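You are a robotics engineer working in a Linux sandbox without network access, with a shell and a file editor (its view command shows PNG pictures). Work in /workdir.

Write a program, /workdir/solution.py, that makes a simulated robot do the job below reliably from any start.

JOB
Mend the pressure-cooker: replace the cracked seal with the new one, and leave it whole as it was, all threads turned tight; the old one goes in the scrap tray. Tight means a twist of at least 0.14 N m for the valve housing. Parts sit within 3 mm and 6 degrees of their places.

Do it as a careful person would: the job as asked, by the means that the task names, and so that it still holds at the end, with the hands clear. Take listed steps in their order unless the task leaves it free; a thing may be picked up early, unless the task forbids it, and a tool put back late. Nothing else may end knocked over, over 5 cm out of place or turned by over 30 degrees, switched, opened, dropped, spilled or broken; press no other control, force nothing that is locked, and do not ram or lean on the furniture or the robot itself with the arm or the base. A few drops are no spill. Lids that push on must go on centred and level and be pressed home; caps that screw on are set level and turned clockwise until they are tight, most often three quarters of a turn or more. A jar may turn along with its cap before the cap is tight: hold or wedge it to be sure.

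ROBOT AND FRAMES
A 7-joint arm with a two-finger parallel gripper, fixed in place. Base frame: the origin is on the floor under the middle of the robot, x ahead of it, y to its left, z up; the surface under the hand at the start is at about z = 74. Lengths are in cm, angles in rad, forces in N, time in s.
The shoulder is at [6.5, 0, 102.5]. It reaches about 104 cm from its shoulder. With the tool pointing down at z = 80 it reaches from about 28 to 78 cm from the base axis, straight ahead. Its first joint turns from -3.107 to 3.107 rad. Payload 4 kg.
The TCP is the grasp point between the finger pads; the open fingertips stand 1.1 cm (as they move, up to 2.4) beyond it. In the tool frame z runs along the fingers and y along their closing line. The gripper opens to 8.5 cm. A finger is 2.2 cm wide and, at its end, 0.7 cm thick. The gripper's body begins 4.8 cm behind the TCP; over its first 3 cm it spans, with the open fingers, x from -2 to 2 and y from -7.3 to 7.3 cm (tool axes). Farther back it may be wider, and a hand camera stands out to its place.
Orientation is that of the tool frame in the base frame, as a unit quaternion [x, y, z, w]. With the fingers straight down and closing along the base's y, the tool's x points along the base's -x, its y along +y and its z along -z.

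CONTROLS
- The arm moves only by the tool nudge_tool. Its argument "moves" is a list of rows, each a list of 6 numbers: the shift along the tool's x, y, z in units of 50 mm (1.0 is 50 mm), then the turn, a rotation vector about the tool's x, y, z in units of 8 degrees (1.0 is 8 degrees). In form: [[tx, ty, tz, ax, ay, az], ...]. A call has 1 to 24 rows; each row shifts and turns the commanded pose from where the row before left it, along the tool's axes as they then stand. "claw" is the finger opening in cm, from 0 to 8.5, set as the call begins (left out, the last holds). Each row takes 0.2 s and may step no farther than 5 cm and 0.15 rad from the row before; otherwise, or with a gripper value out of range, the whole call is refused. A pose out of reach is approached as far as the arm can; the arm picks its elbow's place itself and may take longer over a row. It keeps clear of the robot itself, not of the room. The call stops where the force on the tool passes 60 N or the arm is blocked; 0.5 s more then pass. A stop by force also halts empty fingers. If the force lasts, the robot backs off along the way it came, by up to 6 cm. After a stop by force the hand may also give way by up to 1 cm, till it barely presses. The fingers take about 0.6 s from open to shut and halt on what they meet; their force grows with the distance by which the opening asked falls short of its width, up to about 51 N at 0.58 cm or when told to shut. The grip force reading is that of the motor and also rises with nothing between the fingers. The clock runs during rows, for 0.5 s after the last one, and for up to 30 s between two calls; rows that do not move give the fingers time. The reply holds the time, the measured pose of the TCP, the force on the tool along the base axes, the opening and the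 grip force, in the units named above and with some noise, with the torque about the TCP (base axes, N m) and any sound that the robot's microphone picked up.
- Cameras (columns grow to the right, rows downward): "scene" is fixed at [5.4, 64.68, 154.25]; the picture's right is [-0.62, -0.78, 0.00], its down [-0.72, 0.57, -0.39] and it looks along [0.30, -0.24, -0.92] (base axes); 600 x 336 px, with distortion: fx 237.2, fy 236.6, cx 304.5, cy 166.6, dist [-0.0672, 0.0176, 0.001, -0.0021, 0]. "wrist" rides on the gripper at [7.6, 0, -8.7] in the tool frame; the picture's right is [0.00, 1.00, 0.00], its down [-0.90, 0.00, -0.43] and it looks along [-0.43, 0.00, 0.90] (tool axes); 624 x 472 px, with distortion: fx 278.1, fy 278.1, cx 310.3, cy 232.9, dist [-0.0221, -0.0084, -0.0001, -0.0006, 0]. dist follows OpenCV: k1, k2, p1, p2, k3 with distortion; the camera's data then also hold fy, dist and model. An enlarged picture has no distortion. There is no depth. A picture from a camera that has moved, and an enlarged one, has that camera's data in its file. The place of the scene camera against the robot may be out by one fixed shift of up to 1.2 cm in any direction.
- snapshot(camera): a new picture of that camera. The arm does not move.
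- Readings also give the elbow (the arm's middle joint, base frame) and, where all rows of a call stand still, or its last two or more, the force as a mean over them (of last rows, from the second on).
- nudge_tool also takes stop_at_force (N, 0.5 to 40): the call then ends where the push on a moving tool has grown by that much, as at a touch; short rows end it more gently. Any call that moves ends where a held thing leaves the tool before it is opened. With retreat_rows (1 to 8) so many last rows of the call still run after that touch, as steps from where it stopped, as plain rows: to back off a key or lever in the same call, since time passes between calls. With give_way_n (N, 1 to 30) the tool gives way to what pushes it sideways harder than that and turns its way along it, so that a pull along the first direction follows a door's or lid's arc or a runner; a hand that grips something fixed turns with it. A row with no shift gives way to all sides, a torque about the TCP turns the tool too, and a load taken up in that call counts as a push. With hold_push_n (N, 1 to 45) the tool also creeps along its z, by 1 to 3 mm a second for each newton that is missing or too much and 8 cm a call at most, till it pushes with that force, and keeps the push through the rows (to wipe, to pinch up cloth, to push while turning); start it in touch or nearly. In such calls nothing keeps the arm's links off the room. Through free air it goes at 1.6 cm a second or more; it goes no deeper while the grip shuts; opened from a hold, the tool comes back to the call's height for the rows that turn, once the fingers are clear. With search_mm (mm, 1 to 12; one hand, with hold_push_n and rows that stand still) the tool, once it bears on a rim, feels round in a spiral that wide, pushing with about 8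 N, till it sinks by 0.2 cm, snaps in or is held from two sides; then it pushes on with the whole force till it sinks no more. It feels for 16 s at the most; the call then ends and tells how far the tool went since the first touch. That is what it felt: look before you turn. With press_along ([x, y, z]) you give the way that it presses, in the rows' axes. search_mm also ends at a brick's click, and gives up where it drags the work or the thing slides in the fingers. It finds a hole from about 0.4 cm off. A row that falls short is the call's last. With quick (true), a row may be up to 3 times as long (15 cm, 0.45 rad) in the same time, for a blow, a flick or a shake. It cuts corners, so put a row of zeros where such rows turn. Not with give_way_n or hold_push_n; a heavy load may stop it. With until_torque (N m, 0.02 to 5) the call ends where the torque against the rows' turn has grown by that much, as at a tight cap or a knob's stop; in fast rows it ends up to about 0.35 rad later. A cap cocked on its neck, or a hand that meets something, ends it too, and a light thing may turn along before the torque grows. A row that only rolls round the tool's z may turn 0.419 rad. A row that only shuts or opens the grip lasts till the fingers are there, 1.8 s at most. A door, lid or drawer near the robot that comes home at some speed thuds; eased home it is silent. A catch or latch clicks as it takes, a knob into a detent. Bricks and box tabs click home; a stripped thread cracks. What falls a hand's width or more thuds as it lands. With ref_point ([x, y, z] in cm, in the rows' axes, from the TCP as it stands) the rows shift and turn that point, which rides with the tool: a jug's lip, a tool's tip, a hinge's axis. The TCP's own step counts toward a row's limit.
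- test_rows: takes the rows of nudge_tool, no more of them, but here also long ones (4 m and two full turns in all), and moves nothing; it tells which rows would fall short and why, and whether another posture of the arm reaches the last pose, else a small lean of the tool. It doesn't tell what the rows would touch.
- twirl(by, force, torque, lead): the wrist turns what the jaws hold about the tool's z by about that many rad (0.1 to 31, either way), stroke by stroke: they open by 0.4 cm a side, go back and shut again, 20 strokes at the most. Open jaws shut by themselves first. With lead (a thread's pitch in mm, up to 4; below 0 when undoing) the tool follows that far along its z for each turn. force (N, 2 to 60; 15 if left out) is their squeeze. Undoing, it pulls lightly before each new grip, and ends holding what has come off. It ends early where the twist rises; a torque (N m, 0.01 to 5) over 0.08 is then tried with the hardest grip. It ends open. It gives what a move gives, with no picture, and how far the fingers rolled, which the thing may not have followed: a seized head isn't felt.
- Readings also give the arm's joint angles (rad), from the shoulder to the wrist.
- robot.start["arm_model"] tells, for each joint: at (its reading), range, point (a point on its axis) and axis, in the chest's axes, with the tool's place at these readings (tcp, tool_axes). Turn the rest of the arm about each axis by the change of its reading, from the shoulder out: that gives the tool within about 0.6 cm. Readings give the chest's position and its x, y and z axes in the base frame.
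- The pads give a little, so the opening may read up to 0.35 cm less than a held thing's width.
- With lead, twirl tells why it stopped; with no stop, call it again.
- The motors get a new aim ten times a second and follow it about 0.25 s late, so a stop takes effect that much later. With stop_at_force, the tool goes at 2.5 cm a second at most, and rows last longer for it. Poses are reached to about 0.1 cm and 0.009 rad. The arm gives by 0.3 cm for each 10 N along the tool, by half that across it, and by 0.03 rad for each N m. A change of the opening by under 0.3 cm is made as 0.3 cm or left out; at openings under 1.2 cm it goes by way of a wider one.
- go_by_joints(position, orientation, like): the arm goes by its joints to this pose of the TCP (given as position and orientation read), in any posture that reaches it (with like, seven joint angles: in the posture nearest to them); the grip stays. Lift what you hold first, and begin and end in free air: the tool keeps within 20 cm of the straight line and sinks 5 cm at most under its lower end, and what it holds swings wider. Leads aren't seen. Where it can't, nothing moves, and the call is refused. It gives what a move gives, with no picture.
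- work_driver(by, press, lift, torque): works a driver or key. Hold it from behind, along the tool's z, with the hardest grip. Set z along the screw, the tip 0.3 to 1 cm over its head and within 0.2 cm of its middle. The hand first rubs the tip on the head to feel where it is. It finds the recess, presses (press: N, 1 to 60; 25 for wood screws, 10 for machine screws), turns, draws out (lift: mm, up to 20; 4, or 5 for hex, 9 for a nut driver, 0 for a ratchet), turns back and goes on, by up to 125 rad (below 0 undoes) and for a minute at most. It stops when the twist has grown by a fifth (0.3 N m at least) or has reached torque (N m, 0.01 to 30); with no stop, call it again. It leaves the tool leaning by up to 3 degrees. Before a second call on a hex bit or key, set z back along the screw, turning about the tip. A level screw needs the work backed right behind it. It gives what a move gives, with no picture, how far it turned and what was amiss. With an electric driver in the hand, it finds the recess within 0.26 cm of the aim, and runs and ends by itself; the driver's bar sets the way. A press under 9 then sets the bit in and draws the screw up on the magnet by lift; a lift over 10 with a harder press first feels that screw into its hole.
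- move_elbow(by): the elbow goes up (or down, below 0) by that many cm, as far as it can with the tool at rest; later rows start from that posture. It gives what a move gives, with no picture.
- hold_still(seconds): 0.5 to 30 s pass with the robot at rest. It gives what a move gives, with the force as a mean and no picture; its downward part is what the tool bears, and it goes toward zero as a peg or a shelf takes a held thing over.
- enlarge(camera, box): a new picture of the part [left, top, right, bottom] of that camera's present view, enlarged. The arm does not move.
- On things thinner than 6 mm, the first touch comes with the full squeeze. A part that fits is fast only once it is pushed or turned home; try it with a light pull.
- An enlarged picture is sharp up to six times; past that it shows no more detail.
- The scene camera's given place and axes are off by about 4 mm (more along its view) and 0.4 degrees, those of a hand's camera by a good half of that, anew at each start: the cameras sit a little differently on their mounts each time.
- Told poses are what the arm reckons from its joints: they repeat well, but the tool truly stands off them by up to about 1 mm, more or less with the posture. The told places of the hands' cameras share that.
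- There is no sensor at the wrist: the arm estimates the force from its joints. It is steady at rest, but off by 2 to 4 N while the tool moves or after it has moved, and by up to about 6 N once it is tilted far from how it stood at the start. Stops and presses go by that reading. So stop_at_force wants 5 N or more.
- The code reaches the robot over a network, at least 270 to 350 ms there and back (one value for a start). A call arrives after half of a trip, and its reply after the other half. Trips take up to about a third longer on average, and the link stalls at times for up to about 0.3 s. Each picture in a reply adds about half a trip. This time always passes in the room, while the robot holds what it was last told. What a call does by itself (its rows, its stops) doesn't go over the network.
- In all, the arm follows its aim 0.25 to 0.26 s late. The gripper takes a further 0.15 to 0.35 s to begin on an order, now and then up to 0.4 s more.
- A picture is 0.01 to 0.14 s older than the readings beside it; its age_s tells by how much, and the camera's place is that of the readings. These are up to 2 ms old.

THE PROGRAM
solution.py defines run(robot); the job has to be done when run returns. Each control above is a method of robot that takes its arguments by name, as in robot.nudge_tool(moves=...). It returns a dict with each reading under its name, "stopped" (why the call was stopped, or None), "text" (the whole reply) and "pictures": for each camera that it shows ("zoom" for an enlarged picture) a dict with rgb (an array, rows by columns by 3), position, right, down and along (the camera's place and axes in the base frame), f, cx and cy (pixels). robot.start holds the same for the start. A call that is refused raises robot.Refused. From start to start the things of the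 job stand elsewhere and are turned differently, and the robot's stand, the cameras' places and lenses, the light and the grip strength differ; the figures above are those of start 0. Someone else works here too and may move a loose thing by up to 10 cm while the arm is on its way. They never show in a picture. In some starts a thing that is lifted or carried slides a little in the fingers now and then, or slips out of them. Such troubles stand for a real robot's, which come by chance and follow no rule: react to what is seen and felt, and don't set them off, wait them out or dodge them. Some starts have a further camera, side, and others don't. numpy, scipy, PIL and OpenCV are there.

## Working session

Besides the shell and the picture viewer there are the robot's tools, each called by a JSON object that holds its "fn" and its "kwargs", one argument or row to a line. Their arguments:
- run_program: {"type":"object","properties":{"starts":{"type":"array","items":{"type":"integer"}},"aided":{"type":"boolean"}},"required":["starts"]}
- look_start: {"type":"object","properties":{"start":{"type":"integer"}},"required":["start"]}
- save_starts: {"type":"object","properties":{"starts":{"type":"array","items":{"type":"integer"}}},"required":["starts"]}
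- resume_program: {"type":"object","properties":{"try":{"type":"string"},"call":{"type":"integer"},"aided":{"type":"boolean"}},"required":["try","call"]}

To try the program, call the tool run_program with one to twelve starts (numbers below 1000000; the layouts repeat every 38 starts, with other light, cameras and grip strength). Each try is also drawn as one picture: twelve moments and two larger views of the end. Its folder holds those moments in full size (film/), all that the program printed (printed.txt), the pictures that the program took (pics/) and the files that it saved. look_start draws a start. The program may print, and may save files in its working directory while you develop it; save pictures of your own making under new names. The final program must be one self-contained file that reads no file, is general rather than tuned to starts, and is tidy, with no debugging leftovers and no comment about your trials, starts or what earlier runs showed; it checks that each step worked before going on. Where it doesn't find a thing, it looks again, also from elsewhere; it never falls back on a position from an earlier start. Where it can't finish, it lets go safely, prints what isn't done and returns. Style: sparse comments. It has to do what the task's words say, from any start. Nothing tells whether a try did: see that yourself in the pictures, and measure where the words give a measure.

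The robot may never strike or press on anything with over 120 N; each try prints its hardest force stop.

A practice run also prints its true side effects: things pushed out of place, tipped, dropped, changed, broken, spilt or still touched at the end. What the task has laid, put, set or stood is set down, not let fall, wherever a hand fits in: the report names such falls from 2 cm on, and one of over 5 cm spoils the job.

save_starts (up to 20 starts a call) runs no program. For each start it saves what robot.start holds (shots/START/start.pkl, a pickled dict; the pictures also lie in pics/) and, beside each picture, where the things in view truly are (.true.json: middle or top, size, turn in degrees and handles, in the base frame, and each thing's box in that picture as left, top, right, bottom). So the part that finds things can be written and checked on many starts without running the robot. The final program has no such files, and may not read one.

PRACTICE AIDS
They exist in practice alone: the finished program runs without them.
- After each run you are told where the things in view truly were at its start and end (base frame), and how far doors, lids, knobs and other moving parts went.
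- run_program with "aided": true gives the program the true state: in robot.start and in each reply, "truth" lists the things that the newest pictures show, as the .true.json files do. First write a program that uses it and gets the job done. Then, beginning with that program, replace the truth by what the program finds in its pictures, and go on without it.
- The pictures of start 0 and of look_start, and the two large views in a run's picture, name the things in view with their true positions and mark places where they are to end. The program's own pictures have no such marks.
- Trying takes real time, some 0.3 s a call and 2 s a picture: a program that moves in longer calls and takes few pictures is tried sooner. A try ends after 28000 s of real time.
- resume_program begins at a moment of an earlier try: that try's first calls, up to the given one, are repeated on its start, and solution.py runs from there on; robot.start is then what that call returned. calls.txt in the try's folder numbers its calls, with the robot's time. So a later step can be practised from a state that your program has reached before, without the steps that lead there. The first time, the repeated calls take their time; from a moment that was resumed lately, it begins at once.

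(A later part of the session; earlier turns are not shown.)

```bash
cd /workdir/dev; cat job.py
```

```text
class Mender:
    def __init__(self, robot):
        self.arm = Arm(robot)
        self.eyes, self.room = Eyes(self.arm), Room()
        self.valve = self.tray = None
        self.stack = [OLD_SEAL, PLUNGER, HOUSING, HOOD]    # what is seated on the valve
        self.places = {}                                   # where the parts were last
        self.bad_spots, self.bad_grips = [], []
        self.scrapped = self.shaken = False

    def work(self):
        self.persist(3, self.find_cooker)
        self.persist(4, self.calibrate)
        self.places[NEW_SEAL] = self.persist(2, self.search, NEW_SEAL)
        while self.stack:
            part = self.stack.pop()
            self.places[part] = Pose(at(self.valve, part.seat))
            self.persist(8, self.clear_away, part)
        self.scrapped = True
        for _ in range(8):
            if len(self.stack) < len(FITTING_ORDER):
                self.persist(9, self.fit_next)
        self.persist(4, self.check_scrap)

    def persist(self, tries, step, *args):
        for left in range(tries, 0, -1):
            try:
                if left < tries:
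                    self.back_off()
                return step(*args)
            except Trouble as trouble:
                if left == 1:
                    raise
                print(f"Trying again: {trouble}.")

    def back_off(self):
        arm, self.shaken = self.arm, True
        if arm.hold:
            hold, arm.hold = arm.hold, None
            self.places[hold.part] = Pose(self.ground(arm.p))
            if arm.holding():
                arm.hold = hold
        elif arm.holding():
            arm.grip(min(arm.gap + 1.5, 8.5))
        arm.rise(self.carry_height())

    def let_go(self):
        """Leave nothing in the hand, and the hand clear of everything."""
        self.back_off()
        if self.arm.hold:
            self.put_down(self.free_spot())
        self.arm.rise(104)

    # The work place

    def ground(self, p):
        r = apart(p, self.valve)
        if r < 10.7:
            return at(p, np.interp(r, *LID_PROFILE))
        inside = self.tray and cv2.pointPolygonTest(self.tray.corners, (float(p[0]), float(p[1])), False) > 0
        return at(p, TRAY_FLOOR if inside else TABLE)

    def on_valve(self, part, pose):
        middle = part.middle(pose)
        return apart(middle, self.valve) < 1.5 and middle[2] > SPIGOT_FOOT

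    def others(self, part):
        """The middles and radii of the other loose parts."""
        return [(other.middle(pose), other.shape.radius) for other, pose in self.places.items()
                if other is not part and other not in self.stack]

    def occupied(self, points):
        """Which of these points may be inside the table, the cooker or another fixture."""
        away, z = apart(points, self.valve), points[..., 2]
        by_handles = (away < 28) & (z < SPIGOT_TOP)
        borne = by_handles | ~self.room.free(points * [1, 1, 0] + TABLE * UP)
        cooker = (away < 12) & (z < np.interp(away, *LID_PROFILE)) | (away < 3.5) & (z < CLEAR - 1.5)
        return (z < TABLE) | cooker | (away > 12) & (z < TALLEST) & borne & ~self.room.free(points)

    def crowding(self, p, R, opening, part, pose):
        """How many points of the open hand may meet something on its way in."""
        tip = tip_reach(opening)
        fingers = [(x, side * (opening / 2 + out), tip - back) for x in (-1.3, 1.3) for side in (-1, 1)
                   for out, back in ((1.1, 1.3), (1.5, 3.0), (3.0, 4.5))]
        way = np.array([np.zeros(3), -6 * R[:, 2], 6 * (UP - R[:, 2])])
        points = p + np.r_[fingers, HAND] @ R.T + way[:, None]
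        beside = apart(points, part.middle(pose)) > part.shape.radius + 0.7
        met = self.occupied(points) & (beside | (apart(points, self.valve) < 12))
        for middle, radius in self.others(part):
            met |= np.linalg.norm(points - middle, axis=-1) < max(1.3 * radius, 2.0) + 0.7
        return met.any(0).sum()

    def free_spot(self):
        """A roomy place on the table for the held part, near the cooker and in easy reach."""
        arm, part = self.arm, self.arm.hold.part
        cells = at(self.valve, TABLE) + grid(70, 1.0)
        free = self.room.free(cells)
        for middle, radius in self.others(part):
            free &= apart(cells, middle) > radius
        room = ndimage.distance_transform_edt(free)
        away, reach = apart(cells, self.valve), apart(cells, arm.shoulder)
        short = [9.5 - room, 21 - away, reach - 64, 39 - reach, 30 * (np.abs(arm.bearing(cells)) - SIDE)]
        short += [8 - apart(cells, spot) for spot in self.bad_spots]
        lean, lacking = part.stance(arm.hold.axis)
        if lacking or not -0.1 < lean < 0.5:
            # Turning a part over takes the whole range of lean, and a free lane for the hand.
            short += [10 * (np.abs(reach - 53) - 0.7)]
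            for along, weight in ((9, 1.0), (-11, 1.0), (-20, 0.3)):
                lane = cells - cells[0, 0] + along * (cells - arm.shoulder) / reach[..., None]
                short += [weight * (9 - ndimage.map_coordinates(room, [lane[..., 0], lane[..., 1]], order=1))]
        cost = away + 10 * np.maximum(short, 0).sum(0) + 1000 * (room < 4)
        return cells.reshape(-1, 3)[cost.argmin()]

    # Moving about

    def carry_height(self):
        arm = self.arm
        return CLEAR - (arm.hold.lowest(arm.R) if arm.hold else -2.4)

    def hop(self, p, R, gently=False, **options):
        """Up, across over whatever is in the way, and down."""
        arm = self.arm
        if apart(arm.p, p) > 1.5 or turned(arm.R, R) > 0.4:
            height = self.carry_height()
            way = np.linspace(at(arm.p, CLEAR), at(p, CLEAR), 12)[:, None] + circle(6, 8)
            if self.occupied(way).sum() > 6:
                height += TALLEST - CLEAR
            above = at(p, max(p[2], height))
            arm.rise(height)
            arm.travel(above, arm.lean_out(above, R), **options)
        if gently:
            options["stop_at_force"] = 12
        if np.linalg.norm(arm.p - p) > 0.4 or turned(arm.R, R) > 0.02 or options:
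            arm.travel(p, R, **options)

    def over_valve(self, roll=0.0, **options):
        arm, p = self.arm, at(self.valve, 96.5)
        arm.rise(p[2])
        self.hop(p, arm.lean_out(p, arm.facing(p, roll), STRETCH + 0.7), **options)
        arm.nudge([STILL])

    def hover(self, grip):
        self.bad_grips.append(grip)
        self.hop(grip.p - 6 * grip.R[:, 2], grip.R, grip.crowded, claw=grip.opening)
        self.bad_grips.pop()
        self.arm.nudge([STILL])

    # Looking

    def survey(self, bearing, reach, height):
        """Look down on the table from high up. Returns the picture, and whether the cooker is in it."""
        arm = self.arm
        arm.rise(TALLEST + 3)
        if abs(arm.bearing(arm.p)) > SIDE:
            p = at(arm.shoulder + apart(arm.p, arm.shoulder) * heading(0.9 * np.sign(arm.p[1])), arm.p[2])
            arm.swing_to(p, arm.lean_out(p, arm.facing(p)))
        p = at(arm.shoulder + reach * heading(bearing), height)
        arm.swing_to(p, arm.lean_out(p, arm.facing(p, lean=0.25)))
        arm.nudge([STILL], **({} if arm.hold else {"claw": 8.5}))
        view = self.eyes.picture()
        lid = spot_lid([view], arm.shoulder)
        if lid.score > 0.55 and (self.valve is None or apart(lid.foot, self.valve) > 1.5):
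            self.valve = at(refine(view, LID, lid, leeway(0.3), grains=(0.3,)).foot, 0)
        tray, whole = spot_tray(view)
        if whole or not self.tray:
            self.tray = tray
        self.room.add(view, p if self.valve is None else self.valve)
        return view, lid.score > 0.55

    def survey_round(self, near):
        bearing = np.clip(self.arm.bearing(near), 0.05 - SIDE, SIDE - 0.05)
        for aside, reach, height in ((0, 52, 114), (-0.45, 52, 114), (0.45, 52, 114), (0, 76, 108), (0, 40, 112),
                                     (-0.9, 52, 114), (0.9, 52, 114)):
            if abs(bearing + aside) < SIDE:
                yield self.survey(bearing + aside, reach, height)

    def find_cooker(self):
        cameras = self.arm.robot.start["pictures"]
        fixed = [View(self.arm.call("snapshot", camera=name)["pictures"][name]) for name in cameras if name != "wrist"]
        near = spot_lid(fixed, self.arm.shoulder).foot if self.valve is None else self.valve
        if not any(found for _, found in self.survey_round(near)):
            raise Trouble("the cooker is not to be seen")
        for view in fixed:
            self.room.add(view, self.valve)

    def calibrate(self):
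        """Find the camera's true place on the hand from three views of the hood."""
        equations, seen = [], []
        self.eyes.shift = np.zeros(3)
        for roll in (-1.9, 1.9, 0.0):
            guess = Pose(at(self.valve, HOOD.seat))
            self.over_valve(roll)
            view = self.eyes.zoom(HOOD.shape.hull(guess, 1.8))
            rough = best_fit(view, HOOD.shape, [Pose(guess.foot + z * UP) for z in (0, -0.4, 0.4)], 1.6,
                             leeway(0.15, 0.2))
            pose = refine(view, HOOD.shape, rough, leeway(0.05, 0.1), grains=(0.04, 0.02))
            if pose.score < GOOD:
                self.find_cooker()
                raise Trouble("the hood is not where it seemed")
            equations.append(np.hstack([-view.R, np.eye(3)[:, :2]]))
            seen.append(pose.foot - HOOD.seat * UP)
            if len(seen) == 1:
                self.valve = at(pose.foot, 0)
        equations, seen = np.vstack(equations), np.concatenate(seen)
        solution = np.linalg.lstsq(equations, seen, rcond=None)[0]
        if np.abs(equations @ solution - seen).max() > 0.15:
            raise Trouble("the views of the hood disagree")
        self.eyes.shift, self.valve = solution[:3], at(solution[3:], 0)

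    def hide_behind_valve(self, view, middle):
        below = valve_shape(self.stack)
        view.blockers.append(lambda points: below.holds(Pose(at(middle, SPIGOT_FOOT)), points))

    @staticmethod
    def genuine(view, part, pose, least=GOOD):
        """A good fit, and for a seal the right colour."""
        if part.shape is RING and pose.score > least:
            points = RING.skin().outline(pose, view, 1500)[0]
            if len(points) < 10:
                return False
            red, green, _ = np.median(view.colours(points), 0)
            return green < 0.9 * red and (green < 0.55 * red) == (part is NEW_SEAL)
        return pose.score > least

    def examine(self, part, guesses, span, slack):
        """The part's pose in a close picture, or None if it is not there."""
        view = self.eyes.zoom(np.concatenate([part.shape.hull(guess, span) for guess in guesses]))
        if self.on_valve(part, guesses[0]):
            self.hide_behind_valve(view, self.valve)
        pose = best_fit(view, part.shape, guesses, span, slack)
        return pose if self.genuine(view, part, pose) else None

    def examine_place(self, part, place, span):
        """Look for the part about this place, in any attitude."""
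        if apart(place, self.valve) < 2.0:
            half, axes = part.shape.height / 2, [UP, *(unit(UP + lean) for lean in circle(0.35, 6))]
            guesses = [Pose(at(self.valve, z + half) - half * axis, axis)
                       for z in np.arange(part.seat, part.seat + 2.5, 0.6) for axis in axes]
        else:
            guesses = part.rests(self.ground(place), circle(1.0, 20))
        return self.examine(part, guesses, span, leeway(0.15, 0.2, 0.08, 0.1))

    def examine_seated(self, part, span):
        """Fit the whole valve with this part on it. Returns the part's own pose, or None if it is not there."""
        shape, guess = valve_shape([*self.stack, part]), Pose(at(self.valve, SPIGOT_FOOT))
        view = self.eyes.zoom(shape.hull(guess, span))
        middle = at(best_fit(view, shape, [guess], span, leeway(0.1)).foot, 0)
        self.hide_behind_valve(view, middle)
        seated = Pose(at(middle, part.seat))
        tight = refine(view, part.shape, seated, leeway(0.025), (0.03, 0.02))
        loose = refine(view, part.shape, seated, leeway(0.05, 0.15, 0.03), (0.05, 0.03, 0.02))
        near = loose.tilt < 0.1 and np.abs(part.middle(loose) - part.middle(seated)).max() < 0.26
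        if self.genuine(view, part, loose, GOOD - 0.08) and (near or tight.score > loose.score - 0.05):
            self.valve = middle
            return seated
        return None

    def at_rest(self, part, pose):
        """The exact pose of a part that seems to rest on its seat, the table or the tray's floor, else None."""
        if self.on_valve(part, pose):
            return Pose(at(self.valve, part.seat)) if pose.tilt < 0.1 and abs(pose.foot[2] - part.seat) < 0.2 else None
        middle = part.middle(pose)
        floor = self.ground(middle)[2]
        rest = part.nearest_rest(pose, floor)
        level = floor < LID_RIM and abs(part.middle(rest)[2] - middle[2]) < 1.2
        return rest if level and rest.axis @ pose.axis > 0.95 else None

    def review(self, part, pose, span):
        """Look again at a part whose pose is roughly known."""
        rest = self.at_rest(part, pose)
        if rest and self.on_valve(part, rest):
            return self.examine_seated(part, span)
        guesses = [rest or pose]
        if part in (HOUSING, HOOD) and not self.on_valve(part, pose):
            guesses.append(guesses[0].flipped(part.shape.height))
        yaw = 0.08 if abs(pose.axis[2]) < 0.8 else 0.0
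        return self.examine(part, guesses, span, leeway(0.1, yaw=yaw) if rest else leeway(0.1, 0.15, 0.06, yaw))

    def search(self, part, mistaken=()):
        """Look for a part on the table, in the tray and on the cooker, from one side after another."""
        near = self.places[part].foot if part in self.places else self.valve
        taken = [middle for middle, _ in self.others(part)]
        for view, _ in self.survey_round(near):
            suspects = [(place, 1.8) for place in self.room.oddments(view, near)
                        if apart(place, self.valve) > 10.7 and all(apart(place, other) > 1.2 for other in taken)][:8]
            suspects.insert(1, (self.valve, 0.5))
            suspects += [(self.valve + way, 4.0) for way in circle(6.5, 6)]
            suspects += [(self.tray.middle, 5.5)] if self.tray else []
            for place, span in suspects:
                pose = self.examine_place(part, place, span) if view.shows(self.ground(place)) else None
                if pose and all(apart(part.middle(pose), other) > 1.2 for other in [*taken, *mistaken]):
                    return pose
        raise Trouble(f"the {part.name} is not to be seen")

    def find(self, part):
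        """Hover over a part and see exactly where it is."""
        mistaken = []
        for attempt in range(7):
            guess = self.at_rest(part, self.places[part]) or self.places[part]
            if self.on_valve(part, guess):
                self.over_valve(claw=part.opening)
< truncated lines 304-319 >
...      for _ in range(3):
            back = self.valve - 3.0 * heading(arm.bearing(self.valve))
            self.hop(*self.carrying_to(at(back, height)))
            arm.nudge([STILL])
            guess = Pose(at(self.valve, SPIGOT_FOOT))
            view = self.eyes.zoom(shape.hull(guess, 1.0))
            held = arm.hold.pose(view.p, view.R)
            view.blockers.append(lambda points: arm.hold.part.shape.holds(held, points))
            pose = best_fit(view, shape, [guess], 1.2, leeway(0.1))
            if pose.score < GOOD - 0.1:
                self.find_cooker()
                continue
            self.valve = at(pose.foot, 0)
            if apart(pose.foot, guess.foot) < 0.6:
                return
        raise Trouble("the valve does not look as it should")

    def sight_tray(self):
        for attempt in range(4):
            if not self.tray or attempt == 2:
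                self.tray = None
                if not any(self.tray for _ in self.survey_round(self.valve)):
                    break
            self.hop(*self.eyes.vantage(self.tray.middle, 32))
            self.tray, whole = spot_tray(self.eyes.picture())
            if whole:
                return self.tray.middle
        raise Trouble("the scrap tray is not to be seen")

    def in_tray(self, pose):
        if OLD_SEAL.middle(pose)[2] > TRAY_FLOOR + 1.8:
            return False
        around = at(pose.foot, TRAY_FLOOR) + circle(2.2)
        hue, colour, _ = self.eyes.zoom(around).hues(around).T
        return np.mean((np.abs(hue - 26) < 10) & (colour > 90)) > 0.6

    # Taking and putting

    def grasp(self, part, pose):
        """The best grip: one with room for the hand, from which the part can be stood up."""
        arm, mounted = self.arm, self.on_valve(part, pose)
        rolls, leans = np.arange(-6, 7) * 0.4, np.linspace(*LEANS, 33)
        if mounted:
            rolls, leans = [0.0], np.arange(0, 0.7, 0.02)
        elif abs(pose.axis[2]) < 0.8:
            along = direction(pose.axis) - arm.bearing(pose.foot)
            rolls = [roll for roll in wrap(along + np.array([0, np.pi])) if abs(roll) < 2.7]
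        above_valve, options = at(self.valve, CLEAR + 2.7), []
        for roll in rolls:
            for lean in leans:
                R = arm.facing(pose.foot, roll, lean)
                later, lacking = part.stance(pose.axis @ R)
                ready = not lacking and -0.3 < later < 0.7 and arm.reaches(
                    above_valve, arm.facing(above_valve, 0, later), STRETCH + 0.7)
                cost = 10 * abs(roll) + 20 * abs(lean) + 3 * min(turned(R, arm.R), 1) + 30 * (not ready)
                options.append((cost + 40 * lacking + 80 * abs(later - np.clip(later, *LEANS)), R, ready))
        # Pulling upward far out takes more than the shoulder has, unless the hand leans outward.
        limit = 60 if mounted and part not in (PLUNGER, HOUSING) else STRETCH
        support = part.seat if mounted else self.ground(part.middle(pose))[2]
        best, least = None, np.inf
        for cost, R, ready in sorted(options, key=lambda option: option[0]):
            if cost >= least:
                break
            p, width = part.pinch(pose, R, support, 0.5 if mounted else 1.1)
            if arm.reaches(p, R, limit) and arm.reaches(p - 6 * R[:, 2], R, STRETCH + 0.7) and arm.stretch(p, R) > 27:
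                opening = max(part.opening, width + 1.6)
                crowding = 0 if mounted else self.crowding(p, R, opening, part, pose)
                failures = sum(apart(bad.p, p) < 3 and turned(bad.R, R) < 0.5 for bad in self.bad_grips)
                cost += 12 * crowding + 30 * failures * (not mounted)
                if cost < least:
                    best, least = Grip(p, R, width, opening, ready, crowding > 0), cost
        if not best:
            raise Trouble(f"the {part.name} is out of reach")
        return best

    def follow(self):
        """Make sure of the held part, and of how it sits in the fingers."""
        arm = self.arm
        if not arm.holding():
            raise Trouble(f"the {arm.hold.part.name} has slipped out")
        return arm.hold.follow()

    def reach_round(self, part, pose, grip):
        """Bring the open fingers round a part and see that it is still there."""
        arm = self.arm
        if self.on_valve(part, pose):
            self.hop(at(grip.p, arm.p[2]), grip.R)
        elif turned(arm.R, grip.R) > 0.1 or apart(arm.p + 6 * grip.R[:, 2], grip.p) > 0.5:
            self.hover(grip)
        if not arm.line(grip.p, grip.R, step=0.5, stop_at_force=12)["stopped"]:
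            arm.settle(grip.p, grip.R, 0.1)
        elif np.linalg.norm(arm.p - grip.p) > 0.5:
            raise Trouble(f"something is in the way of the {part.name}")
        seen = self.review(part, pose, 0.6)
        if not seen or seen.axis @ pose.axis < 0.9:
            raise Trouble(f"the {part.name} is not between the fingers")
        if apart(seen.foot, pose.foot) > 0.15:
            arm.settle(arm.p + at(seen.foot - pose.foot, 0), grip.R, 0.1)
        self.places[part] = seen
        return seen

    def close(self, part, width, claw):
        arm, opening = self.arm, min(self.arm.gap, 8.5)
        arm.grip(claw)
        if not arm.holding() or abs(arm.gap - width) > 0.45:
            arm.grip(opening)
            raise Trouble(f"the fingers missed the {part.name}")

    def pull(self, **options):
        """Draw the held part up off the valve. If it is still fast, go back down and return False."""
        arm = self.arm
        start, burden = arm.p, arm.burden()
        fast = arm.line(start + 1.5 * UP, step=0.15, **options)["stopped"] or arm.burden() > burden + 9
        self.follow()
        if not fast and arm.p[2] - start[2] - arm.hold.slide > 0.7:
            return True
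        arm.line(start + max(arm.hold.slide, 0) * UP, step=0.3, stop_at_force=30)
        arm.hold = None
        return False

    def take(self, part, pose):
        arm, mounted, grip = self.arm, self.on_valve(part, pose), self.grasp(part, pose)
        self.bad_grips.append(grip)
        pose = self.reach_round(part, pose, grip)
        if mounted and part is HOUSING:
            self.unscrew(pose.foot[2])
        else:
            self.close(part, grip.width, min(part.claw, 1.9) if mounted else part.claw)
            arm.hold = Hold(part, pose, self.eyes)
            if mounted and not self.pull():
                raise Trouble(f"the {part.name} does not come off")
        self.bad_grips.pop()
        arm.rise(self.carry_height() if mounted else arm.p[2] + 3)
        self.follow()

    def carrying_to(self, foot):
        """The tool pose that stands the held part upright with its foot here."""
        arm = self.arm
        R = arm.facing(foot, lean=arm.hold.part.stance(arm.hold.axis)[0])
        return foot - arm.hold.pose(np.zeros(3), R).foot, R

    def lower(self, height):
        """Let the held part down till it bears. Returns how far above that height it is then."""
        arm, hold = self.arm, self.arm.hold
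        for _ in range(2):
            arm.line(at(arm.p, height - 0.8 - hold.lowest(arm.R)), step=0.3, stop_at_force=6)
            self.follow()
            above = arm.p[2] + hold.lowest(arm.R) - height
            if above < 0.3:
                break
        return above

    def release(self, rise):
        arm, hold = self.arm, self.arm.hold
        self.places[hold.part], arm.hold = hold.pose(arm.p, arm.R), None
        arm.grip(arm.gap + 1.6)
        arm.rise(arm.p[2] + rise)

    def put_down(self, spot, leans=LEANS):
        arm, hold, part = self.arm, self.arm.hold, self.arm.hold.part
        R = arm.facing(spot, lean=np.clip(part.stance(hold.axis)[0], *leans))
        R = arm.lean_out(spot + 6 * UP, R)
        p = at(spot - part.middle(hold.pose(np.zeros(3), R)), spot[2] - hold.lowest(R))
        self.hop(p + 3 * UP, R)
        self.follow()
        arm.line(at(p, spot[2] + 0.7 - hold.lowest(R)), R, step=0.5, stop_at_force=10)
        if self.lower(spot[2]) > 1.9:
            self.bad_spots.append(spot)
            raise Trouble(f"the {part.name} met something above the table")
        self.release(6)
        self.places[part] = part.nearest_rest(self.places[part], spot[2])

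    def clear_away(self, part):
        """Bring the cracked seal into the tray, or another part to stand ready on the table, from wherever it is."""
        for _ in range(6):
            if self.arm.hold and part is OLD_SEAL:
                self.put_down(self.sight_tray(), (0.0, 0.5))
            elif self.arm.hold:
                self.put_down(self.free_spot())
            pose = self.find(part)
            if part is OLD_SEAL and self.in_tray(pose):
                return pose
            standing = pose.tilt < 0.1 and pose.foot[2] < TRAY_FLOOR + 0.3
            if part is not OLD_SEAL and standing and self.grasp(part, pose).ready:
                return pose
            self.take(part, pose)
        raise Trouble(f"the {part.name} does not stay where it is put")

    def check_scrap(self):
        if not self.arm.hold:
            self.hop(*self.eyes.vantage(self.places[OLD_SEAL].foot, 34))
            pose = self.examine(OLD_SEAL, [self.places[OLD_SEAL]], 2.0, leeway(0.1, 0.1))
            if pose and self.in_tray(pose):
                return
        self.scrapped = False
        self.clear_away(OLD_SEAL)
        self.scrapped = True

    # The valve

    def regrip(self, roll):
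        """Open, swing the wrist back, and take the housing again."""
        arm = self.arm
        arm.grip(5.2)
        arm.roll(arm.roll_now() - roll)
        arm.settle(at(self.valve, 90.4), arm.facing(self.valve, roll))
        self.close(HOUSING, HOUSING.width, 0.0)

    def unscrew(self, height):
        for _ in range(12):
            self.regrip(-STROKE / 2)
            self.arm.roll(-STROKE, lead=PITCH)
            height = min(height + PITCH * STROKE / (2 * np.pi), THREAD_START + 0.1)
            if height > THREAD_START:
                self.arm.hold = Hold(HOUSING, Pose(at(self.valve, height)), self.eyes)
                if self.pull(stop_at_force=7):
                    return
        raise Trouble("the housing does not come undone")

    def screw(self):
        """Turn the housing till the twist rises, and again rises at once."""
        arm, angle, stop = self.arm, 0.0, -np.inf
        self.regrip(STROKE / 2)
        while angle < 30:
            if arm.roll_now() < 0.7 - STROKE / 2:
                self.regrip(STROKE / 2)
            before, near_end = arm.roll_now(), angle > 13
            reply = arm.roll(min(before + STROKE / 2, 2.8 if near_end else STROKE), 0.12 if near_end else 0.24,
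                             PITCH, until_torque=0.3)
            angle += max(before - arm.roll_now(), 0.05)
            if reply["stopped"] and angle - stop < 0.6:
                break
            stop = angle if reply["stopped"] else -np.inf
        arm.grip(HOUSING.opening)
        if not 15 < angle < 30:
            raise Trouble("the housing does not get tight" if angle > 15 else "the housing jams on its thread")

    def press(self, gap, top, force):
        """Push straight down with the fingertips. Returns the height at which they came to bear."""
        arm = self.arm
        p = at(self.valve, top + tip_reach(gap) + 0.35)
        R = arm.lean_out(p, arm.facing(p), STRETCH + 0.9)
        arm.line(p + 0.5 * UP, R, claw=gap)
        arm.settle(p, R)
        for push in (12, force):
            # The arm gives way outward under load; pressing a little inward makes up for it.
            arm.nudge([STILL] * 8, hold_push_n=push, press_along=[-0.15, 0.0, 1.0])
        height = arm.p[2] - tip_reach(gap)
        arm.rise(96)
        return height

    def offer(self, part, rest):
        """Carry the held part to the valve and let it down to where it rests by itself."""
        arm, top = self.arm, SPIGOT_FOOT + valve_shape(self.stack).height
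        self.sight_valve(max(top + 1.5, 92.5))
        for height in (top + 1.5, top + 0.4):
            if not self.follow() or abs(arm.hold.slide) > 0.9:
                raise Trouble(f"the {part.name} has shifted in the fingers")
            p, R = self.carrying_to(at(self.valve, height))
            arm.line(p, R)
        arm.settle(p, R, 0.05)
        if part is NEW_SEAL:
            self.follow()
            arm.line(self.carrying_to(at(self.valve, rest))[0], R, stop_at_force=8)
        elif self.lower(rest) > 0.35:
            raise Trouble(f"the {part.name} does not go down onto the valve")

    def seat_seal(self):
        self.release(3)
        perched = self.examine(NEW_SEAL, [Pose(at(self.valve, SPIGOT_TOP - 0.25))], 0.5, leeway(0.1, 0.2, 0.1))
        if not perched or perched.tilt > 0.3 or apart(NEW_SEAL.middle(perched), self.valve) > 0.5:
            raise Trouble("the new seal does not sit on the spigot")
        top = perched.point(RING.height)[2] + perched.tilt
        if not any(self.press(1.5, top, 42) < NEW_SEAL.seat + 1.2 for _ in range(2)):
            raise Trouble("the new seal does not go home")

    def seat_hood(self):
        self.release(5)
        self.arm.heard = ""
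        for force in (42, 45):
            self.press(3.0, HOOD.seat + HOOD.shape.height + 0.2, force)
            if "snap" in self.arm.heard:
                return
        raise Trouble("the hood did not click")

    def confirm(self, part):
        """Count the part as fitted if it is seen on its seat."""
        self.over_valve(claw=max(part.opening, 5.0))
        if not self.examine_seated(part, 1.5):
            raise Trouble(f"the {part.name} is not seated")
        self.stack.append(part)

    def fit_next(self):
        part = FITTING_ORDER[len(self.stack)]
        pose = self.clear_away(part)
        if self.shaken and part is HOUSING:
            # The plunger only rests on its seat, so a mishap may have knocked it off.
            self.confirm(self.stack.pop())
            pose = self.find(part)
        self.shaken = False
        self.take(part, pose)
        self.offer(part, {NEW_SEAL: SPIGOT_TOP - 0.15, HOUSING: THREAD_START}.get(part, part.seat))
        if part is NEW_SEAL:
            self.seat_seal()
        elif part is PLUNGER:
            self.release(3)
        elif part is HOUSING:
            self.arm.hold, self.places[part] = None, Pose(at(self.valve, part.seat))
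            self.screw()
        else:
            self.seat_hood()
        self.confirm(part)
        self.shaken = False


def run(robot):
    mender = Mender(robot)
    for step in (mender.work, lambda: mender.persist(4, mender.let_go)):
        try:
            step()
        except Trouble as trouble:
            print(f"Stopped: {trouble}.")
    if not mender.scrapped:
        print("Not done: the cracked seal is not in the scrap tray.")
    for part in FITTING_ORDER:
        if part not in mender.stack:
            print(f"Not done: the {part.name} has not been fitted.")
```

```bash
cd /workdir/dev; sed -n 295,322p job.py; cat see.py
```

```text
        raise Trouble(f"the {part.name} is not to be seen")

    def find(self, part):
        """Hover over a part and see exactly where it is."""
        mistaken = []
        for attempt in range(7):
            guess = self.at_rest(part, self.places[part]) or self.places[part]
            if self.on_valve(part, guess):
                self.over_valve(claw=part.opening)
            else:
                self.hover(self.grasp(part, guess))
            pose = self.review(part, guess, 1.5)
            if pose and apart(pose.foot, guess.foot) < 0.8 and pose.axis @ guess.axis > 0.95:
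                self.places[part] = pose
                return pose
            pose = pose or self.examine_place(part, part.middle(guess), 2.5)
            if not pose and attempt:
                mistaken.append(part.middle(guess))
            self.places[part] = pose or self.search(part, mistaken)
        raise Trouble(f"the {part.name} does not show clearly")

    def sight_valve(self, height):
        """With a part in hand, see where the valve is from a little way back."""
        arm, shape = self.arm, valve_shape(self.stack)
        for _ in range(3):
            back = self.valve - 3.0 * heading(arm.bearing(self.valve))
            self.hop(*self.carrying_to(at(back, height)))
            arm.nudge([STILL])


class View:
    """A picture with its camera."""

    def __init__(self, picture):
        self.rgb = np.ascontiguousarray(picture["rgb"], np.uint8)
        self.eye = np.array(picture["position"], float)
        self.axes = np.array([picture[k] for k in ("right", "down", "along")], float)
        self.focal = np.array([picture["f"], picture.get("fy", picture["f"])], float)
        self.middle = np.array([picture["cx"], picture["cy"]], float)
        self.dist = picture.get("dist")
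        self.size = np.array(self.rgb.shape[1::-1])
        self.fields = {}
        self.blockers = []    # tests for points inside things that stand in the way

    def project(self, points):
        local = (points - self.eye) @ self.axes.T
        xy = local[..., :2] / np.maximum(local[..., 2:], 1e-3)
        if self.dist is not None:
            k1, k2, p1, p2, k3 = self.dist
            x, y = xy[..., 0], xy[..., 1]
            r2 = np.minimum(x * x + y * y, 3.0)
            scale = 1 + r2 * (k1 + r2 * (k2 + r2 * k3))
            bend = np.where(r2 < 3.0, 1.0, 0.0)
            xy = np.stack([x * scale + bend * (2 * p1 * x * y + p2 * (r2 + 2 * x * x)),
                           y * scale + bend * (2 * p2 * x * y + p1 * (r2 + 2 * y * y))], -1)
        return self.middle + self.focal * xy

    def sample(self, image, pixels):
        flat = np.clip(pixels, -9, 9999).astype(np.float32).reshape(-1, pixels.shape[-2], 2)
        return cv2.remap(image, flat, None, cv2.INTER_LINEAR).reshape(pixels.shape[:-1] + image.shape[2:])

    def shows(self, points):
        pixels = self.project(points)
        return np.all((pixels > 2) & (pixels < self.size - 3), -1)

    def colours(self, points):
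        return self.sample(self.rgb, self.project(points))

    def hues(self, points):
        colours = self.colours(points)
        return cv2.cvtColor(colours.reshape(-1, 1, 3), cv2.COLOR_RGB2HSV).reshape(colours.shape).astype(float)

    def pixels_per_cm(self, point):
        return self.focal[0] / max((point - self.eye) @ self.axes[2], 1.0)

    def field(self, level):
        """Edge directions as doubled angles, made independent of contrast."""
        if level not in self.fields:
            image = self.rgb.astype(np.float32)
            for _ in range(level):
                image = cv2.pyrDown(image)
            image = cv2.GaussianBlur(image, (0, 0), 0.7 if level else 1.0)
            gx, gy = (cv2.Scharr(image, -1, *d, scale=1 / 32) for d in ((1, 0), (0, 1)))
            xx, yy, xy = (gx * gx).sum(-1), (gy * gy).sum(-1), (gx * gy).sum(-1)
            energy = cv2.GaussianBlur(xx + yy, (0, 0), 2.0)
            floor = 3 * np.percentile(energy, 30) + 0.6 * 2 ** level
            field = np.dstack([xx - yy, 2 * xy]) / (0.5 * (energy + xx + yy) + floor)[..., None]
            self.fields[level] = cv2.GaussianBlur(field.astype(np.float32), (0, 0), 0.6)
        return self.fields[level]

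    def edge_match(self, points, tangents, grain):
        """Per point, about 1 where the picture has an edge along the tangent; grain is in cm."""
        density = self.pixels_per_cm(points.reshape(-1, 3)[::97].mean(0))
        level = int(np.clip(np.round(np.log2(density * grain)), 0, 4))
        pixels = self.project(points)
        dx, dy = np.moveaxis(self.project(points + 0.01 * tangents) - pixels, -1, 0)
        found = self.sample(self.field(level), pixels / 2 ** level)
        return (found[..., 0] * (dy * dy - dx * dx) - found[..., 1] * 2 * dx * dy) / (dx * dx + dy * dy + 1e-12)


class Pose:
    """Where a turned part is: the middle of its foot and its axis."""

    def __init__(self, foot, axis=UP, score=0.0):
        self.foot, self.axis, self.score = np.array(foot, float), unit(axis), score

    def point(self, height):
        return self.foot + height * self.axis

    def flipped(self, height):
        return Pose(self.point(height), -self.axis)

    @property
    def tilt(self):
        return np.arccos(np.clip(self.axis[2], -1, 1))


class Shape:
    """A solid of revolution, given as rings (inner radius, outer radius, from, to) and the rims that show."""

    def __init__(self, rings, rims):
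        self.rings, self.rims = np.array(rings, float), np.array(rims, float)
        self.radius, self.height = self.rings[:, 1].max(), self.rings[:, 3].max()

    def carrying(self, other, height):
        return Shape([*self.rings, *(other.rings + [0, 0, height, height])],
                     [*self.rims, *(other.rims + [0, height])])

    def holds(self, pose, points, skin=0.04):
        h = (points - pose.foot) @ pose.axis
        r = np.linalg.norm(points - pose.foot - h[..., None] * pose.axis, axis=-1)
        inside = np.zeros(h.shape, bool)
        for r0, r1, h0, h1 in self.rings:
            inside |= (r >= r0 + skin * (r0 > 0)) & (r < r1 - skin) & (h > h0 + 0.01) & (h < h1 - 0.01)
        return inside

    def skin(self):
        """The same solid with rims all over its walls and tops."""
        walls = [(r1, h) for _, r1, h0, h1 in self.rings for h in np.arange(h0, h1, 0.04)]
        tops = [(r, h1) for r0, r1, _, h1 in self.rings for r in np.arange(r0 + 0.04, r1, 0.04)]
        return Shape(self.rings, walls + tops)

    def hull(self, pose, margin=0.0):
        turn = turn_by(swing(UP, pose.axis * np.sign(pose.axis[2] + 1e-9)))
        return np.concatenate([pose.point(h) + circle(r + margin) @ turn.T
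                               for _, r, h0, h1 in self.rings for h in (h0, h1)])

    def outline(self, pose, view, count):
        """Points and tangents of the edges that the view can show."""
        sight = view.eye - pose.foot
        side = unit(np.cross(pose.axis, sight) + 1e-9)
        front = np.cross(side, pose.axis)
        spacing = (2 * np.pi * np.sqrt(self.rims[:, 0] * self.radius).sum() + 2 * self.height) / count
        points, tangents = [], []
        for r, h in self.rims:
            n = int(2 * np.pi * np.sqrt(r * self.radius) / spacing) + 2
            angle = (np.arange(n)[:, None] + 0.5) * 2 * np.pi / n
            points.append(pose.point(h) + r * (np.cos(angle) * front + np.sin(angle) * side))
            tangents.append(np.cos(angle) * side - np.sin(angle) * front)
        for _, r, h0, h1 in self.rings:
            h = np.arange(h0 + spacing / 2, h1, spacing)[:, None]
            cosine = r / max(sight @ front, 1e-6)
            for sign in (-1, 1) if cosine < 0.8 else ():
                points.append(pose.point(h) + r * (cosine * front + sign * np.sqrt(1 - cosine ** 2) * side))
                tangents.append(0 * h + pose.axis)
        points, tangents = np.concatenate(points), np.concatenate(tangents)
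        rays = (view.eye - points) / np.linalg.norm(view.eye - points, axis=1, keepdims=True)
        way = points + np.geomspace(0.08, 7.0, 26)[:, None, None] * rays
        covered = self.holds(pose, way)
        for blocker in view.blockers:
            covered |= blocker(way)
        seen = ~covered.any(0)
        return points[seen], tangents[seen]


def scan(view, shape, pose, shifts, grain):
    """How well the shape fits the picture at each of these shifts from the pose."""
    points, tangents = shape.outline(pose, view, 140)
    if len(points) < 8:
        return np.zeros(len(shifts))
    return np.concatenate([view.edge_match(points + shifts[i:i + 2000, None], tangents, grain).mean(1)
                           for i in range(0, len(shifts), 2000)])


def refine(view, shape, pose, slack, grains=(0.08, 0.04, 0.02)):
    """Best fit near a pose. Each row of slack is a shift and a turn by which the pose may well be off."""
    rng, slack = np.random.default_rng(0), np.array(slack, float)
    pivot, n = pose.point(shape.height / 2), len(slack)
    mean, cover = np.zeros(n), np.eye(n)

    def moved(step):
        turn = turn_by(step[3:])
        return Pose(pivot + step[:3] + turn @ (pose.foot - pivot), turn @ pose.axis)

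    best = pose
    for grain in grains:
        points, tangents = shape.outline(best, view, 300)
        if len(points) < 20:
            return Pose(pose.foot, pose.axis)
        now = mean @ slack
        back = turn_by(now[3:])
        points, tangents = (points - pivot - now[:3]) @ back, tangents @ back
        for _ in range(6):
            tries = mean + rng.standard_normal((160, n)) @ np.linalg.cholesky(cover + 1e-9 * np.eye(n)).T
            tries[0] = mean
            steps = tries @ slack
            turns = turn_by(steps[:, 3:]).transpose(0, 2, 1)
            scores = view.edge_match(points @ turns + pivot + steps[:, None, :3], tangents @ turns, grain).mean(1)
            top = np.argsort(0.004 * (tries ** 2).sum(1) - scores)[:20]
            weights = np.log(21 / np.arange(1, 21))
            weights /= weights.sum()
            off = tries[top] - mean
            cover = 0.15 * cover + 0.85 * (weights * off.T) @ off
            mean = mean + weights @ off
        best = moved(mean @ slack)
        best.score = scores[top[0]]
        cover = 2 * cover
    return best


def leeway(across, up=0.0, tilt=0.0, yaw=0.0):
    return [row for row in np.diag([across, across, up, tilt, tilt, yaw]) if row.any()]


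def best_fit(view, shape, guesses, span, slack):
    """Search round each guess, then refine the likeliest places."""
    step = max(0.1, 3.5 / view.pixels_per_cm(guesses[0].foot), span / 25)
    shifts, peaks = grid(span, step).reshape(-1, 3), []
    for guess in guesses:
        scores = scan(view, shape, guess, shifts, 0.8 * step)
        for _ in range(3):
            i = scores.argmax()
            peaks.append(Pose(guess.foot + shifts[i], guess.axis, scores[i]))
            scores[apart(shifts, shifts[i]) < 2.5 * step] = -1
    peaks.sort(key=lambda peak: -peak.score)
    peaks = peaks[:2 + len(guesses) // 3] + guesses[:1]
    fits = [refine(view, shape, peak, slack) for peak in peaks]
    # A pose that shows few edges fits easily, so what counts is how much edge is explained.
    return max(fits, key=lambda fit: (fit.score - 0.3) * len(shape.outline(fit, view, 300)[0]))
```

```bash
cd /workdir/dev; cat eyes.py; cat hook.py x2.py; cat sm.sh hl.sh lg.sh pv.py
```

```text
class Eyes:
    """The hand camera."""

    def __init__(self, arm):
        self.arm = arm
        self.lens = View(arm.state["pictures"]["wrist"])    # in the tool frame
        self.lens.eye, self.lens.axes = (self.lens.eye - arm.p) @ arm.R, self.lens.axes @ arm.R
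        self.shift = np.zeros(3)                            # its true place less the told one

    def placed(self, picture):
        view, gap = View(picture), self.arm.gap
        view.R = view.axes.T @ self.lens.axes
        view.p = view.eye - view.R @ self.lens.eye
        view.eye += view.R @ self.shift

        def in_fingers(points):
            x, y, z = np.moveaxis((points - view.p) @ view.R, -1, 0)
            out, back = np.abs(y) - gap / 2, tip_reach(gap) - 0.2 - z
            return (np.abs(x) < 1.15) & (out > 0) & (back > 0) & (out < np.where(back < 3.7, 0.85, 3.0))

        view.blockers.append(in_fingers)
        return view

    def picture(self):
        return self.placed(self.arm.call("snapshot", camera="wrist")["pictures"]["wrist"])

    def zoom(self, points):
        pixels, size = self.lens.project((points - self.arm.p) @ self.arm.R), self.lens.size
        low, high = np.clip(pixels.min(0), 0, size), np.clip(pixels.max(0), 0, size)
        extent = np.floor(size * np.clip(((high - low + 8) / size).max(), 0.17, 1.0))
        corner = np.floor(np.clip((low + high - extent) / 2, 0, size - extent))
        box = [int(v) for v in (*corner, *(corner + extent))]
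        return self.placed(self.arm.call("enlarge", camera="wrist", box=box)["pictures"]["zoom"])

    def vantage(self, point, distance):
        """A tool pose from which this point shows clear of the fingers."""
        ray = self.lens.eye + distance * unit([-0.14, 0.0, 1.0])
        for lean in np.arange(0, 1.0, 0.02):
            R = self.arm.facing(point, lean=lean)
            p = point - R @ ray
            if self.arm.reaches(p, R):
                break
        return p, R


class Hold:
    """A part in the fingers; foot and axis are in the tool frame."""

    def __init__(self, part, pose, eyes):
        arm, centred = eyes.arm, np.array([1.0, 0.0, 1.0])
        self.part, self.eyes, self.slide = part, eyes, 0.0
        self.foot, self.axis = (pose.foot - arm.p) @ arm.R * centred, unit(pose.axis @ arm.R * centred)
        view = self.look()
        points = (part.shape.skin().outline(self.pose(view.p, view.R), view, 4000)[0] - view.p) @ view.R
        self.points = points[np.abs(points[:, 1]) < 0.4 * arm.gap]
        self.marks = self.edges(view, self.points)

    def pose(self, p, R):
        pose = Pose(p + R @ (self.foot + [0, 0, self.slide]), R @ self.axis)
        return pose.flipped(RING.height) if self.part.shape is RING and pose.axis[2] < 0 else pose

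    def look(self):
        arm = self.eyes.arm
        return self.eyes.zoom(self.part.shape.hull(Pose(arm.p + arm.R @ self.foot, arm.R @ self.axis), 0.9))

    @staticmethod
    def edges(view, points):
        return view.sample(view.field(1), view.project(view.p + points @ view.R.T) / 2)

    def follow(self):
        """Measure how far the part has slid along the fingers. False if it no longer looks as it did."""
        slides = np.arange(-1.2, 2.0, 0.03)
        now = self.edges(self.look(), self.points + slides[:, None, None] * UP)
        match = (now * self.marks).sum((1, 2)) / np.sqrt((now ** 2).sum((1, 2)) * (self.marks ** 2).sum() + 1e-9)
        best = np.argmax(match - 0.03 * np.abs(slides - self.slide))
        if match[best] < 0.36:
            return False
        self.slide = slides[best]
        return True

    def lowest(self, R):
        """Height of the lowest point of part and fingers against the TCP."""
        tips = np.array([[x, 0.0, tip_reach(self.eyes.arm.gap)] for x in (-1.1, 1.1)]) @ R.T
        return min(self.part.shape.hull(self.pose(np.zeros(3), R))[:, 2].min(), tips[:, 2].min())


class Room:
    """What the pictures tell about the table: whatever lies before bare table in one of them is free."""

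    def __init__(self):
        self.views = []

    def add(self, view, cooker):
        near = np.concatenate([at(cooker, TABLE) + circle(r, 60) for r in (15, 18, 21, 24, 27)])
        hues = view.hues(near)[view.shows(near)]
        hues = hues[hues[:, 1] > 40]
        view.bare = np.zeros(view.rgb.shape[:2], np.uint8)
        if len(hues) > 20:
            hue, colour, light = np.median(hues, 0)
            hsv = cv2.cvtColor(cv2.blur(view.rgb, (3, 3)), cv2.COLOR_RGB2HSV)
            view.bare = cv2.inRange(hsv, (hue - 15, 0.55 * colour, 0.3 * light), (hue + 15, 255, 255))
        self.views.append(view)

    def free(self, points, views=None):
        return np.any([view.sample(view.bare, view.project(points)) > 200 for view in views or self.views], 0)

    def oddments(self, view, near):
        """Places of small things that stand out from the table in this view, the likeliest first."""
        cells = at(near, TABLE + 1) + grid(60, 0.4)
        bare = self.free(cells, [view])
        disc = cv2.getStructuringElement(cv2.MORPH_ELLIPSE, (21, 21))
        small = cv2.morphologyEx(np.uint8(~bare), cv2.MORPH_TOPHAT, disc)
        labels, count = ndimage.label(ndimage.binary_opening(small, np.ones((3, 3))))
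        found = []
        for label in range(1, count + 1):
            blob = labels == label
            around = bare[ndimage.binary_dilation(blob, iterations=3) & ~blob].mean()
            if blob.sum() > 12 and around > 0.3:
                middle = cells[blob].mean(0)
                found.append((apart(middle, near) - 40 * around, label, middle))
        return [middle for _, _, middle in sorted(found)]


def spot_lid(views, shoulder):
    places = at(shoulder, LID_RIM) + grid(85, 0.7).reshape(-1, 3)
    places = places[np.abs(apart(places, shoulder) - 55) < 30]
    scores = sum(np.maximum(scan(view, LID, Pose(places[0]), places - places[0], 0.4), 0) ** 2 for view in views)
    return Pose(places[scores.argmax()], score=np.sqrt(scores.max()))


def spot_tray(view):
    """The yellow tray, and whether all of it shows."""
    cells = at(view.eye, TABLE + 2.3) + grid(70, 0.4)
    hue, colour, light = np.moveaxis(view.hues(cells), -1, 0)
    labels, _ = ndimage.label(ndimage.binary_closing((np.abs(hue - 26) < 9) & (colour > 100) & (light > 60)))
    sizes = np.bincount(labels.ravel()) * 0.4 ** 2
    for label in np.argsort(np.abs(sizes - 130))[:4]:
        if label and 35 < sizes[label] < 220:
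            box = cv2.minAreaRect(np.float32(cells[labels == label][:, :2]))
            middle, sides, _ = box
            if max(sides) < 17:
                return Tray(at(middle, TRAY_FLOOR), cv2.boxPoints(box)), min(sides) > 8.8 and max(sides) > 11.8
    return None, False


import pickle, time, traceback
LOG = open('log.txt', 'w')
def log(*a): LOG.write(' '.join(map(str, a)) + '\n'); LOG.flush()
TR, REC, NOW = {}, [], [0.0]
TN = {'cracked seal': 'cracked seal', 'new seal': 'new seal', 'plunger': 'valve plunger', 'housing': 'valve housing', 'hood': 'steam hood'}
def f2(v): return np.round(v, 2).tolist()
def show(x):
    if isinstance(x, Pose): return f'Pose({f2(x.foot)} tilt {np.degrees(x.tilt):.0f} s={x.score:.2f})'
    if isinstance(x, Part): return x.name
    if isinstance(x, np.ndarray): return str(f2(x)) if x.size < 5 else 'arr'
    if isinstance(x, (list, tuple)): return '[' + ','.join(show(y) for y in x[:2]) + ('..' if len(x) > 2 else '') + ']'
    if isinstance(x, float): return '%.2f' % x
    return str(x)[:40]
_call = Arm.call
def call(self, control, **args):
    try: r = _call(self, control, **args)
    except Trouble as e:
        log(f"  t={self.state['clock']} {control} RAISED {e} p={self.state['position']} heard={self.heard[-30:]}"); NOW[0] = self.state['clock']; raise
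    for t in r.get('truth', []) or []: TR[t['name']] = dict(t, t=NOW[0])
    if 'position' in r:
        NOW[0] = r['clock']
        std = ('joints allow','stopped','mean force','clock','position','orientation','wrist_force','ft_torque','finger_gap','grasp_force','joint angles','elbow','chest position','chest axes')
        extra = [l[:110] for l in r['text'].split('\n') if l and not l.startswith(std)]
        a = {k: (f2(v) if isinstance(v, float) else v) for k, v in args.items() if k not in ('moves', 'press_along', 'orientation', 'like')}
        log(f"  t={r['clock']} {control[:5]}{len(args.get('moves',[]))} {a or ''} p={r['position']} F={r['wrist_force']} Tz={r['ft_torque'][2]} gap={r['finger_gap']} g={r['grasp_force']} j={np.round(r['joint angles'],2).tolist()} {(r['stopped'] or '')[:200]} {extra or ''}")
    return r
Arm.call = call
_placed = Eyes.placed
def placed(self, picture):
    v = _placed(self, picture); v.n = len(REC)
    q = dict(picture); q['rgb'] = cv2.imencode('.jpg', picture['rgb'][:, :, ::-1], [1, 95])[1]
    REC.append(dict(pic=q, p=v.p, R=v.R, eye=v.eye.copy(), gap=self.arm.gap, t=NOW[0], fits=[], truth=dict(TR)))
    return v
Eyes.placed = placed
_best = best_fit
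def best_fit(view, shape, guesses, span, slack):
    t = time.process_time(); f = _best(view, shape, guesses, span, slack)
    REC[view.n]['fits'].append((shape.rings, shape.rims, f.foot, f.axis, f.score))
    log(f'   fit pic{view.n} n={len(guesses)} span={span} {show(f)} d={f2(f.foot - guesses[0].foot)} cpu={time.process_time() - t:.1f}')
    return f
def traced(cls, name, entry=True):
    fn = getattr(cls, name)
    def wrapper(self, *a, **k):
        if entry: log(f'# t={NOW[0]} {name}', *map(show, a))
        try: out = fn(self, *a, **k)
        except Trouble as e:
            if not getattr(e, 'logged', 0): log(f'## t={NOW[0]} TROUBLE in {name}: {e}'); e.logged = 1
            raise
        more = ''
        if name.startswith('examine') and out and TN[a[0].name] in TR:
            t = TR[TN[a[0].name]]; more = f"err={f2(out.point(a[0].shape.height / 2) - t['centre'])} ttilt={t.get('tilt')}"
        if name == 'calibrate': more = f'shift={f2(self.eyes.shift)} valve={f2(self.valve)}'
        if name == 'sight_valve': more = f'valve={f2(self.valve)}'
        if name == 'sight_tray': more = ''
        if cls is Hold: more = f'slide={self.slide:.2f} foot={f2(self.foot)} axis={f2(self.axis)}'
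        if name == 'grasp': more = f'{f2(out.p)} roll={self.arm.split(out.p, out.R)[1]:.2f} lean={np.arcsin(out.R[2, 0]):.2f} w={out.width:.1f} ready={int(out.ready)} crowded={int(out.crowded)}'
        if (out is not None and name != 'grasp') or more or name.startswith('examine'): log(f'#   {name} -> {show(out) if name != "grasp" else ""} {more}')
        return out
    setattr(cls, name, wrapper)
for n in 'find_cooker calibrate search find sight_valve sight_tray take put_down unscrew screw press offer fit_next confirm check_scrap back_off survey lower clear_away'.split(): traced(Mender, n)
for n in 'examine examine_seated grasp free_spot in_tray pull'.split(): traced(Mender, n, False)
traced(Hold, 'follow', False)
_run = run
def run(robot):
    try: _run(robot)
    except Exception: log('## CRASH', traceback.format_exc()); print('CRASH')
    finally: log('## END', NOW[0]); pickle.dump(REC, open('rec.pkl', 'wb'))


def drops(self, part, n):
    arm = self.arm
    for i in range(n):
        try:
            self.take(part, self.persist(8, self.clear_away, part))
            spot = self.free_spot()
            p = spot + RNG.uniform(6, 15) * UP
            self.hop(p, arm.lean_out(p, arm.facing(p, RNG.uniform(-1.5, 1.5), RNG.uniform(0.5, 1.05))))
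            arm.hold = None
            arm.line(p + 4 * heading(RNG.uniform(0, 6.3)), step=1.0, claw=8.0)
            self.places[part] = Pose(self.ground(arm.p))
            t0 = NOW[0]; log(f'## DROP {part.name} t={t0} at {f2(p)}')
            self.back_off()
            self.persist(8, self.clear_away, part)
            log(f'## STOOD {part.name} in {NOW[0] - t0:.0f}s tilt={TR[TN[part.name]].get("tilt")}')
        except Trouble as e:
            log(f'## FAILED {part.name} {e}'); self.persist(3, self.let_go); return


def work(self):
    global RNG
    RNG = np.random.default_rng(int(abs(self.arm.state['pictures']['wrist']['f']) * 1000))
    self.persist(3, self.find_cooker)
    self.persist(4, self.calibrate)
    self.places[NEW_SEAL] = self.persist(2, self.search, NEW_SEAL)
    for n in (2, 2, 2):
        part = self.stack.pop()
        self.places[part] = Pose(at(self.valve, part.seat))
        self.persist(8, self.clear_away, part)
        drops(self, part, n)
    drops(self, NEW_SEAL, 1)
Mender.work = work
_print = print
def print(*a): log('## PRINT', *a) if not str(a[0]).startswith(('Trying', 'Not done')) else None
#!/bin/bash
# sm.sh prefix : troubles and end time per run
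for d in /workdir/runs/$1_start*; do echo "$(basename $d): $(grep -E '^## ' $d/log.txt | sed 's/^## //; s/TROUBLE in //' | cut -c1-110 | tr '\n' ';')"; done
#!/bin/bash
# hl.sh run t0 t1 : high-level log
awk -v a=$2 -v b=$3 '{if (match($0,/t=[0-9.]+/) && ($1=="#"||$1=="##"||$1~/^t=/)) t=substr($0,RSTART+2,RLENGTH-2)+0} t>=a && t<=b && !/^  t=/' /workdir/runs/$1/log.txt | sed 's/, /,/g' | cut -c1-${4:-150}
#!/bin/bash
# lg.sh run t0 t1 : all lines
awk -v a=$2 -v b=$3 '{if (match($0,/t=[0-9.]+/) && ($1=="#"||$1=="##"||$1~/^t=/)) t=substr($0,RSTART+2,RLENGTH-2)+0} t>=a && t<=b' /workdir/runs/$1/log.txt | sed 's/ j=\[[^]]*\]//; s/stop_at_force/saf/; s/the force on the tool changed.*/F/; s/, /,/g' | cut -c1-${4:-160}
# pv.py cols w run:n,n ... -> montage of recorded pictures with fits
import pickle, sys, cv2, numpy as np
from mont import mont
from data import lib
G=lib('arm.py','see.py','parts.py','eyes.py'); globals().update(G)
_r={}
def rec(run):
    if run not in _r: _r[run]=pickle.load(open(f'/workdir/runs/{run}/rec.pkl','rb'))
    return _r[run]
def view(run,n):
    r=rec(run)[n]; v=View(dict(r['pic'],rgb=cv2.imdecode(r['pic']['rgb'],1)[:,:,::-1])); v.eye=r['eye']; v.p,v.R=r['p'],r['R']; gap=r['gap']; v.truth=r['truth']
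    def f(points):
        x, y, z = np.moveaxis((points - v.p) @ v.R, -1, 0)
        out, back = np.abs(y) - gap / 2, tip_reach(gap) - 0.2 - z
        return (np.abs(x) < 1.15) & (out > 0) & (back > 0) & (out < np.where(back < 3.7, 0.85, 3.0))
    v.blockers.append(f); return v
def paint(v,fits,txt=''):
    im=v.rgb[:,:,::-1].copy()
    for sh,po in fits:
        for u in v.project(sh.outline(po,v,400)[0]): cv2.circle(im,tuple(int(x) for x in np.clip(u,-999,9999)*8),9,(0,255,255),-1,cv2.LINE_AA,3)
        txt+=' %.2f'%po.score
    cv2.putText(im,txt,(4,26),0,0.9,(255,0,255),2); return im
if __name__=='__main__':
    ims=[]
    for a in sys.argv[3:]:
        run,ns=a.split(':')
        for n in map(int,ns.split(',')):
            r=rec(run)[n]; ims.append(paint(view(run,n),[(Shape(f[0],f[1]),Pose(f[2],f[3],f[4])) for f in r['fits']],f"{run[9:]}:{n} t{r['t']:.0f}"))
    mont(ims,cols=int(sys.argv[1]),w=int(sys.argv[2]))
```

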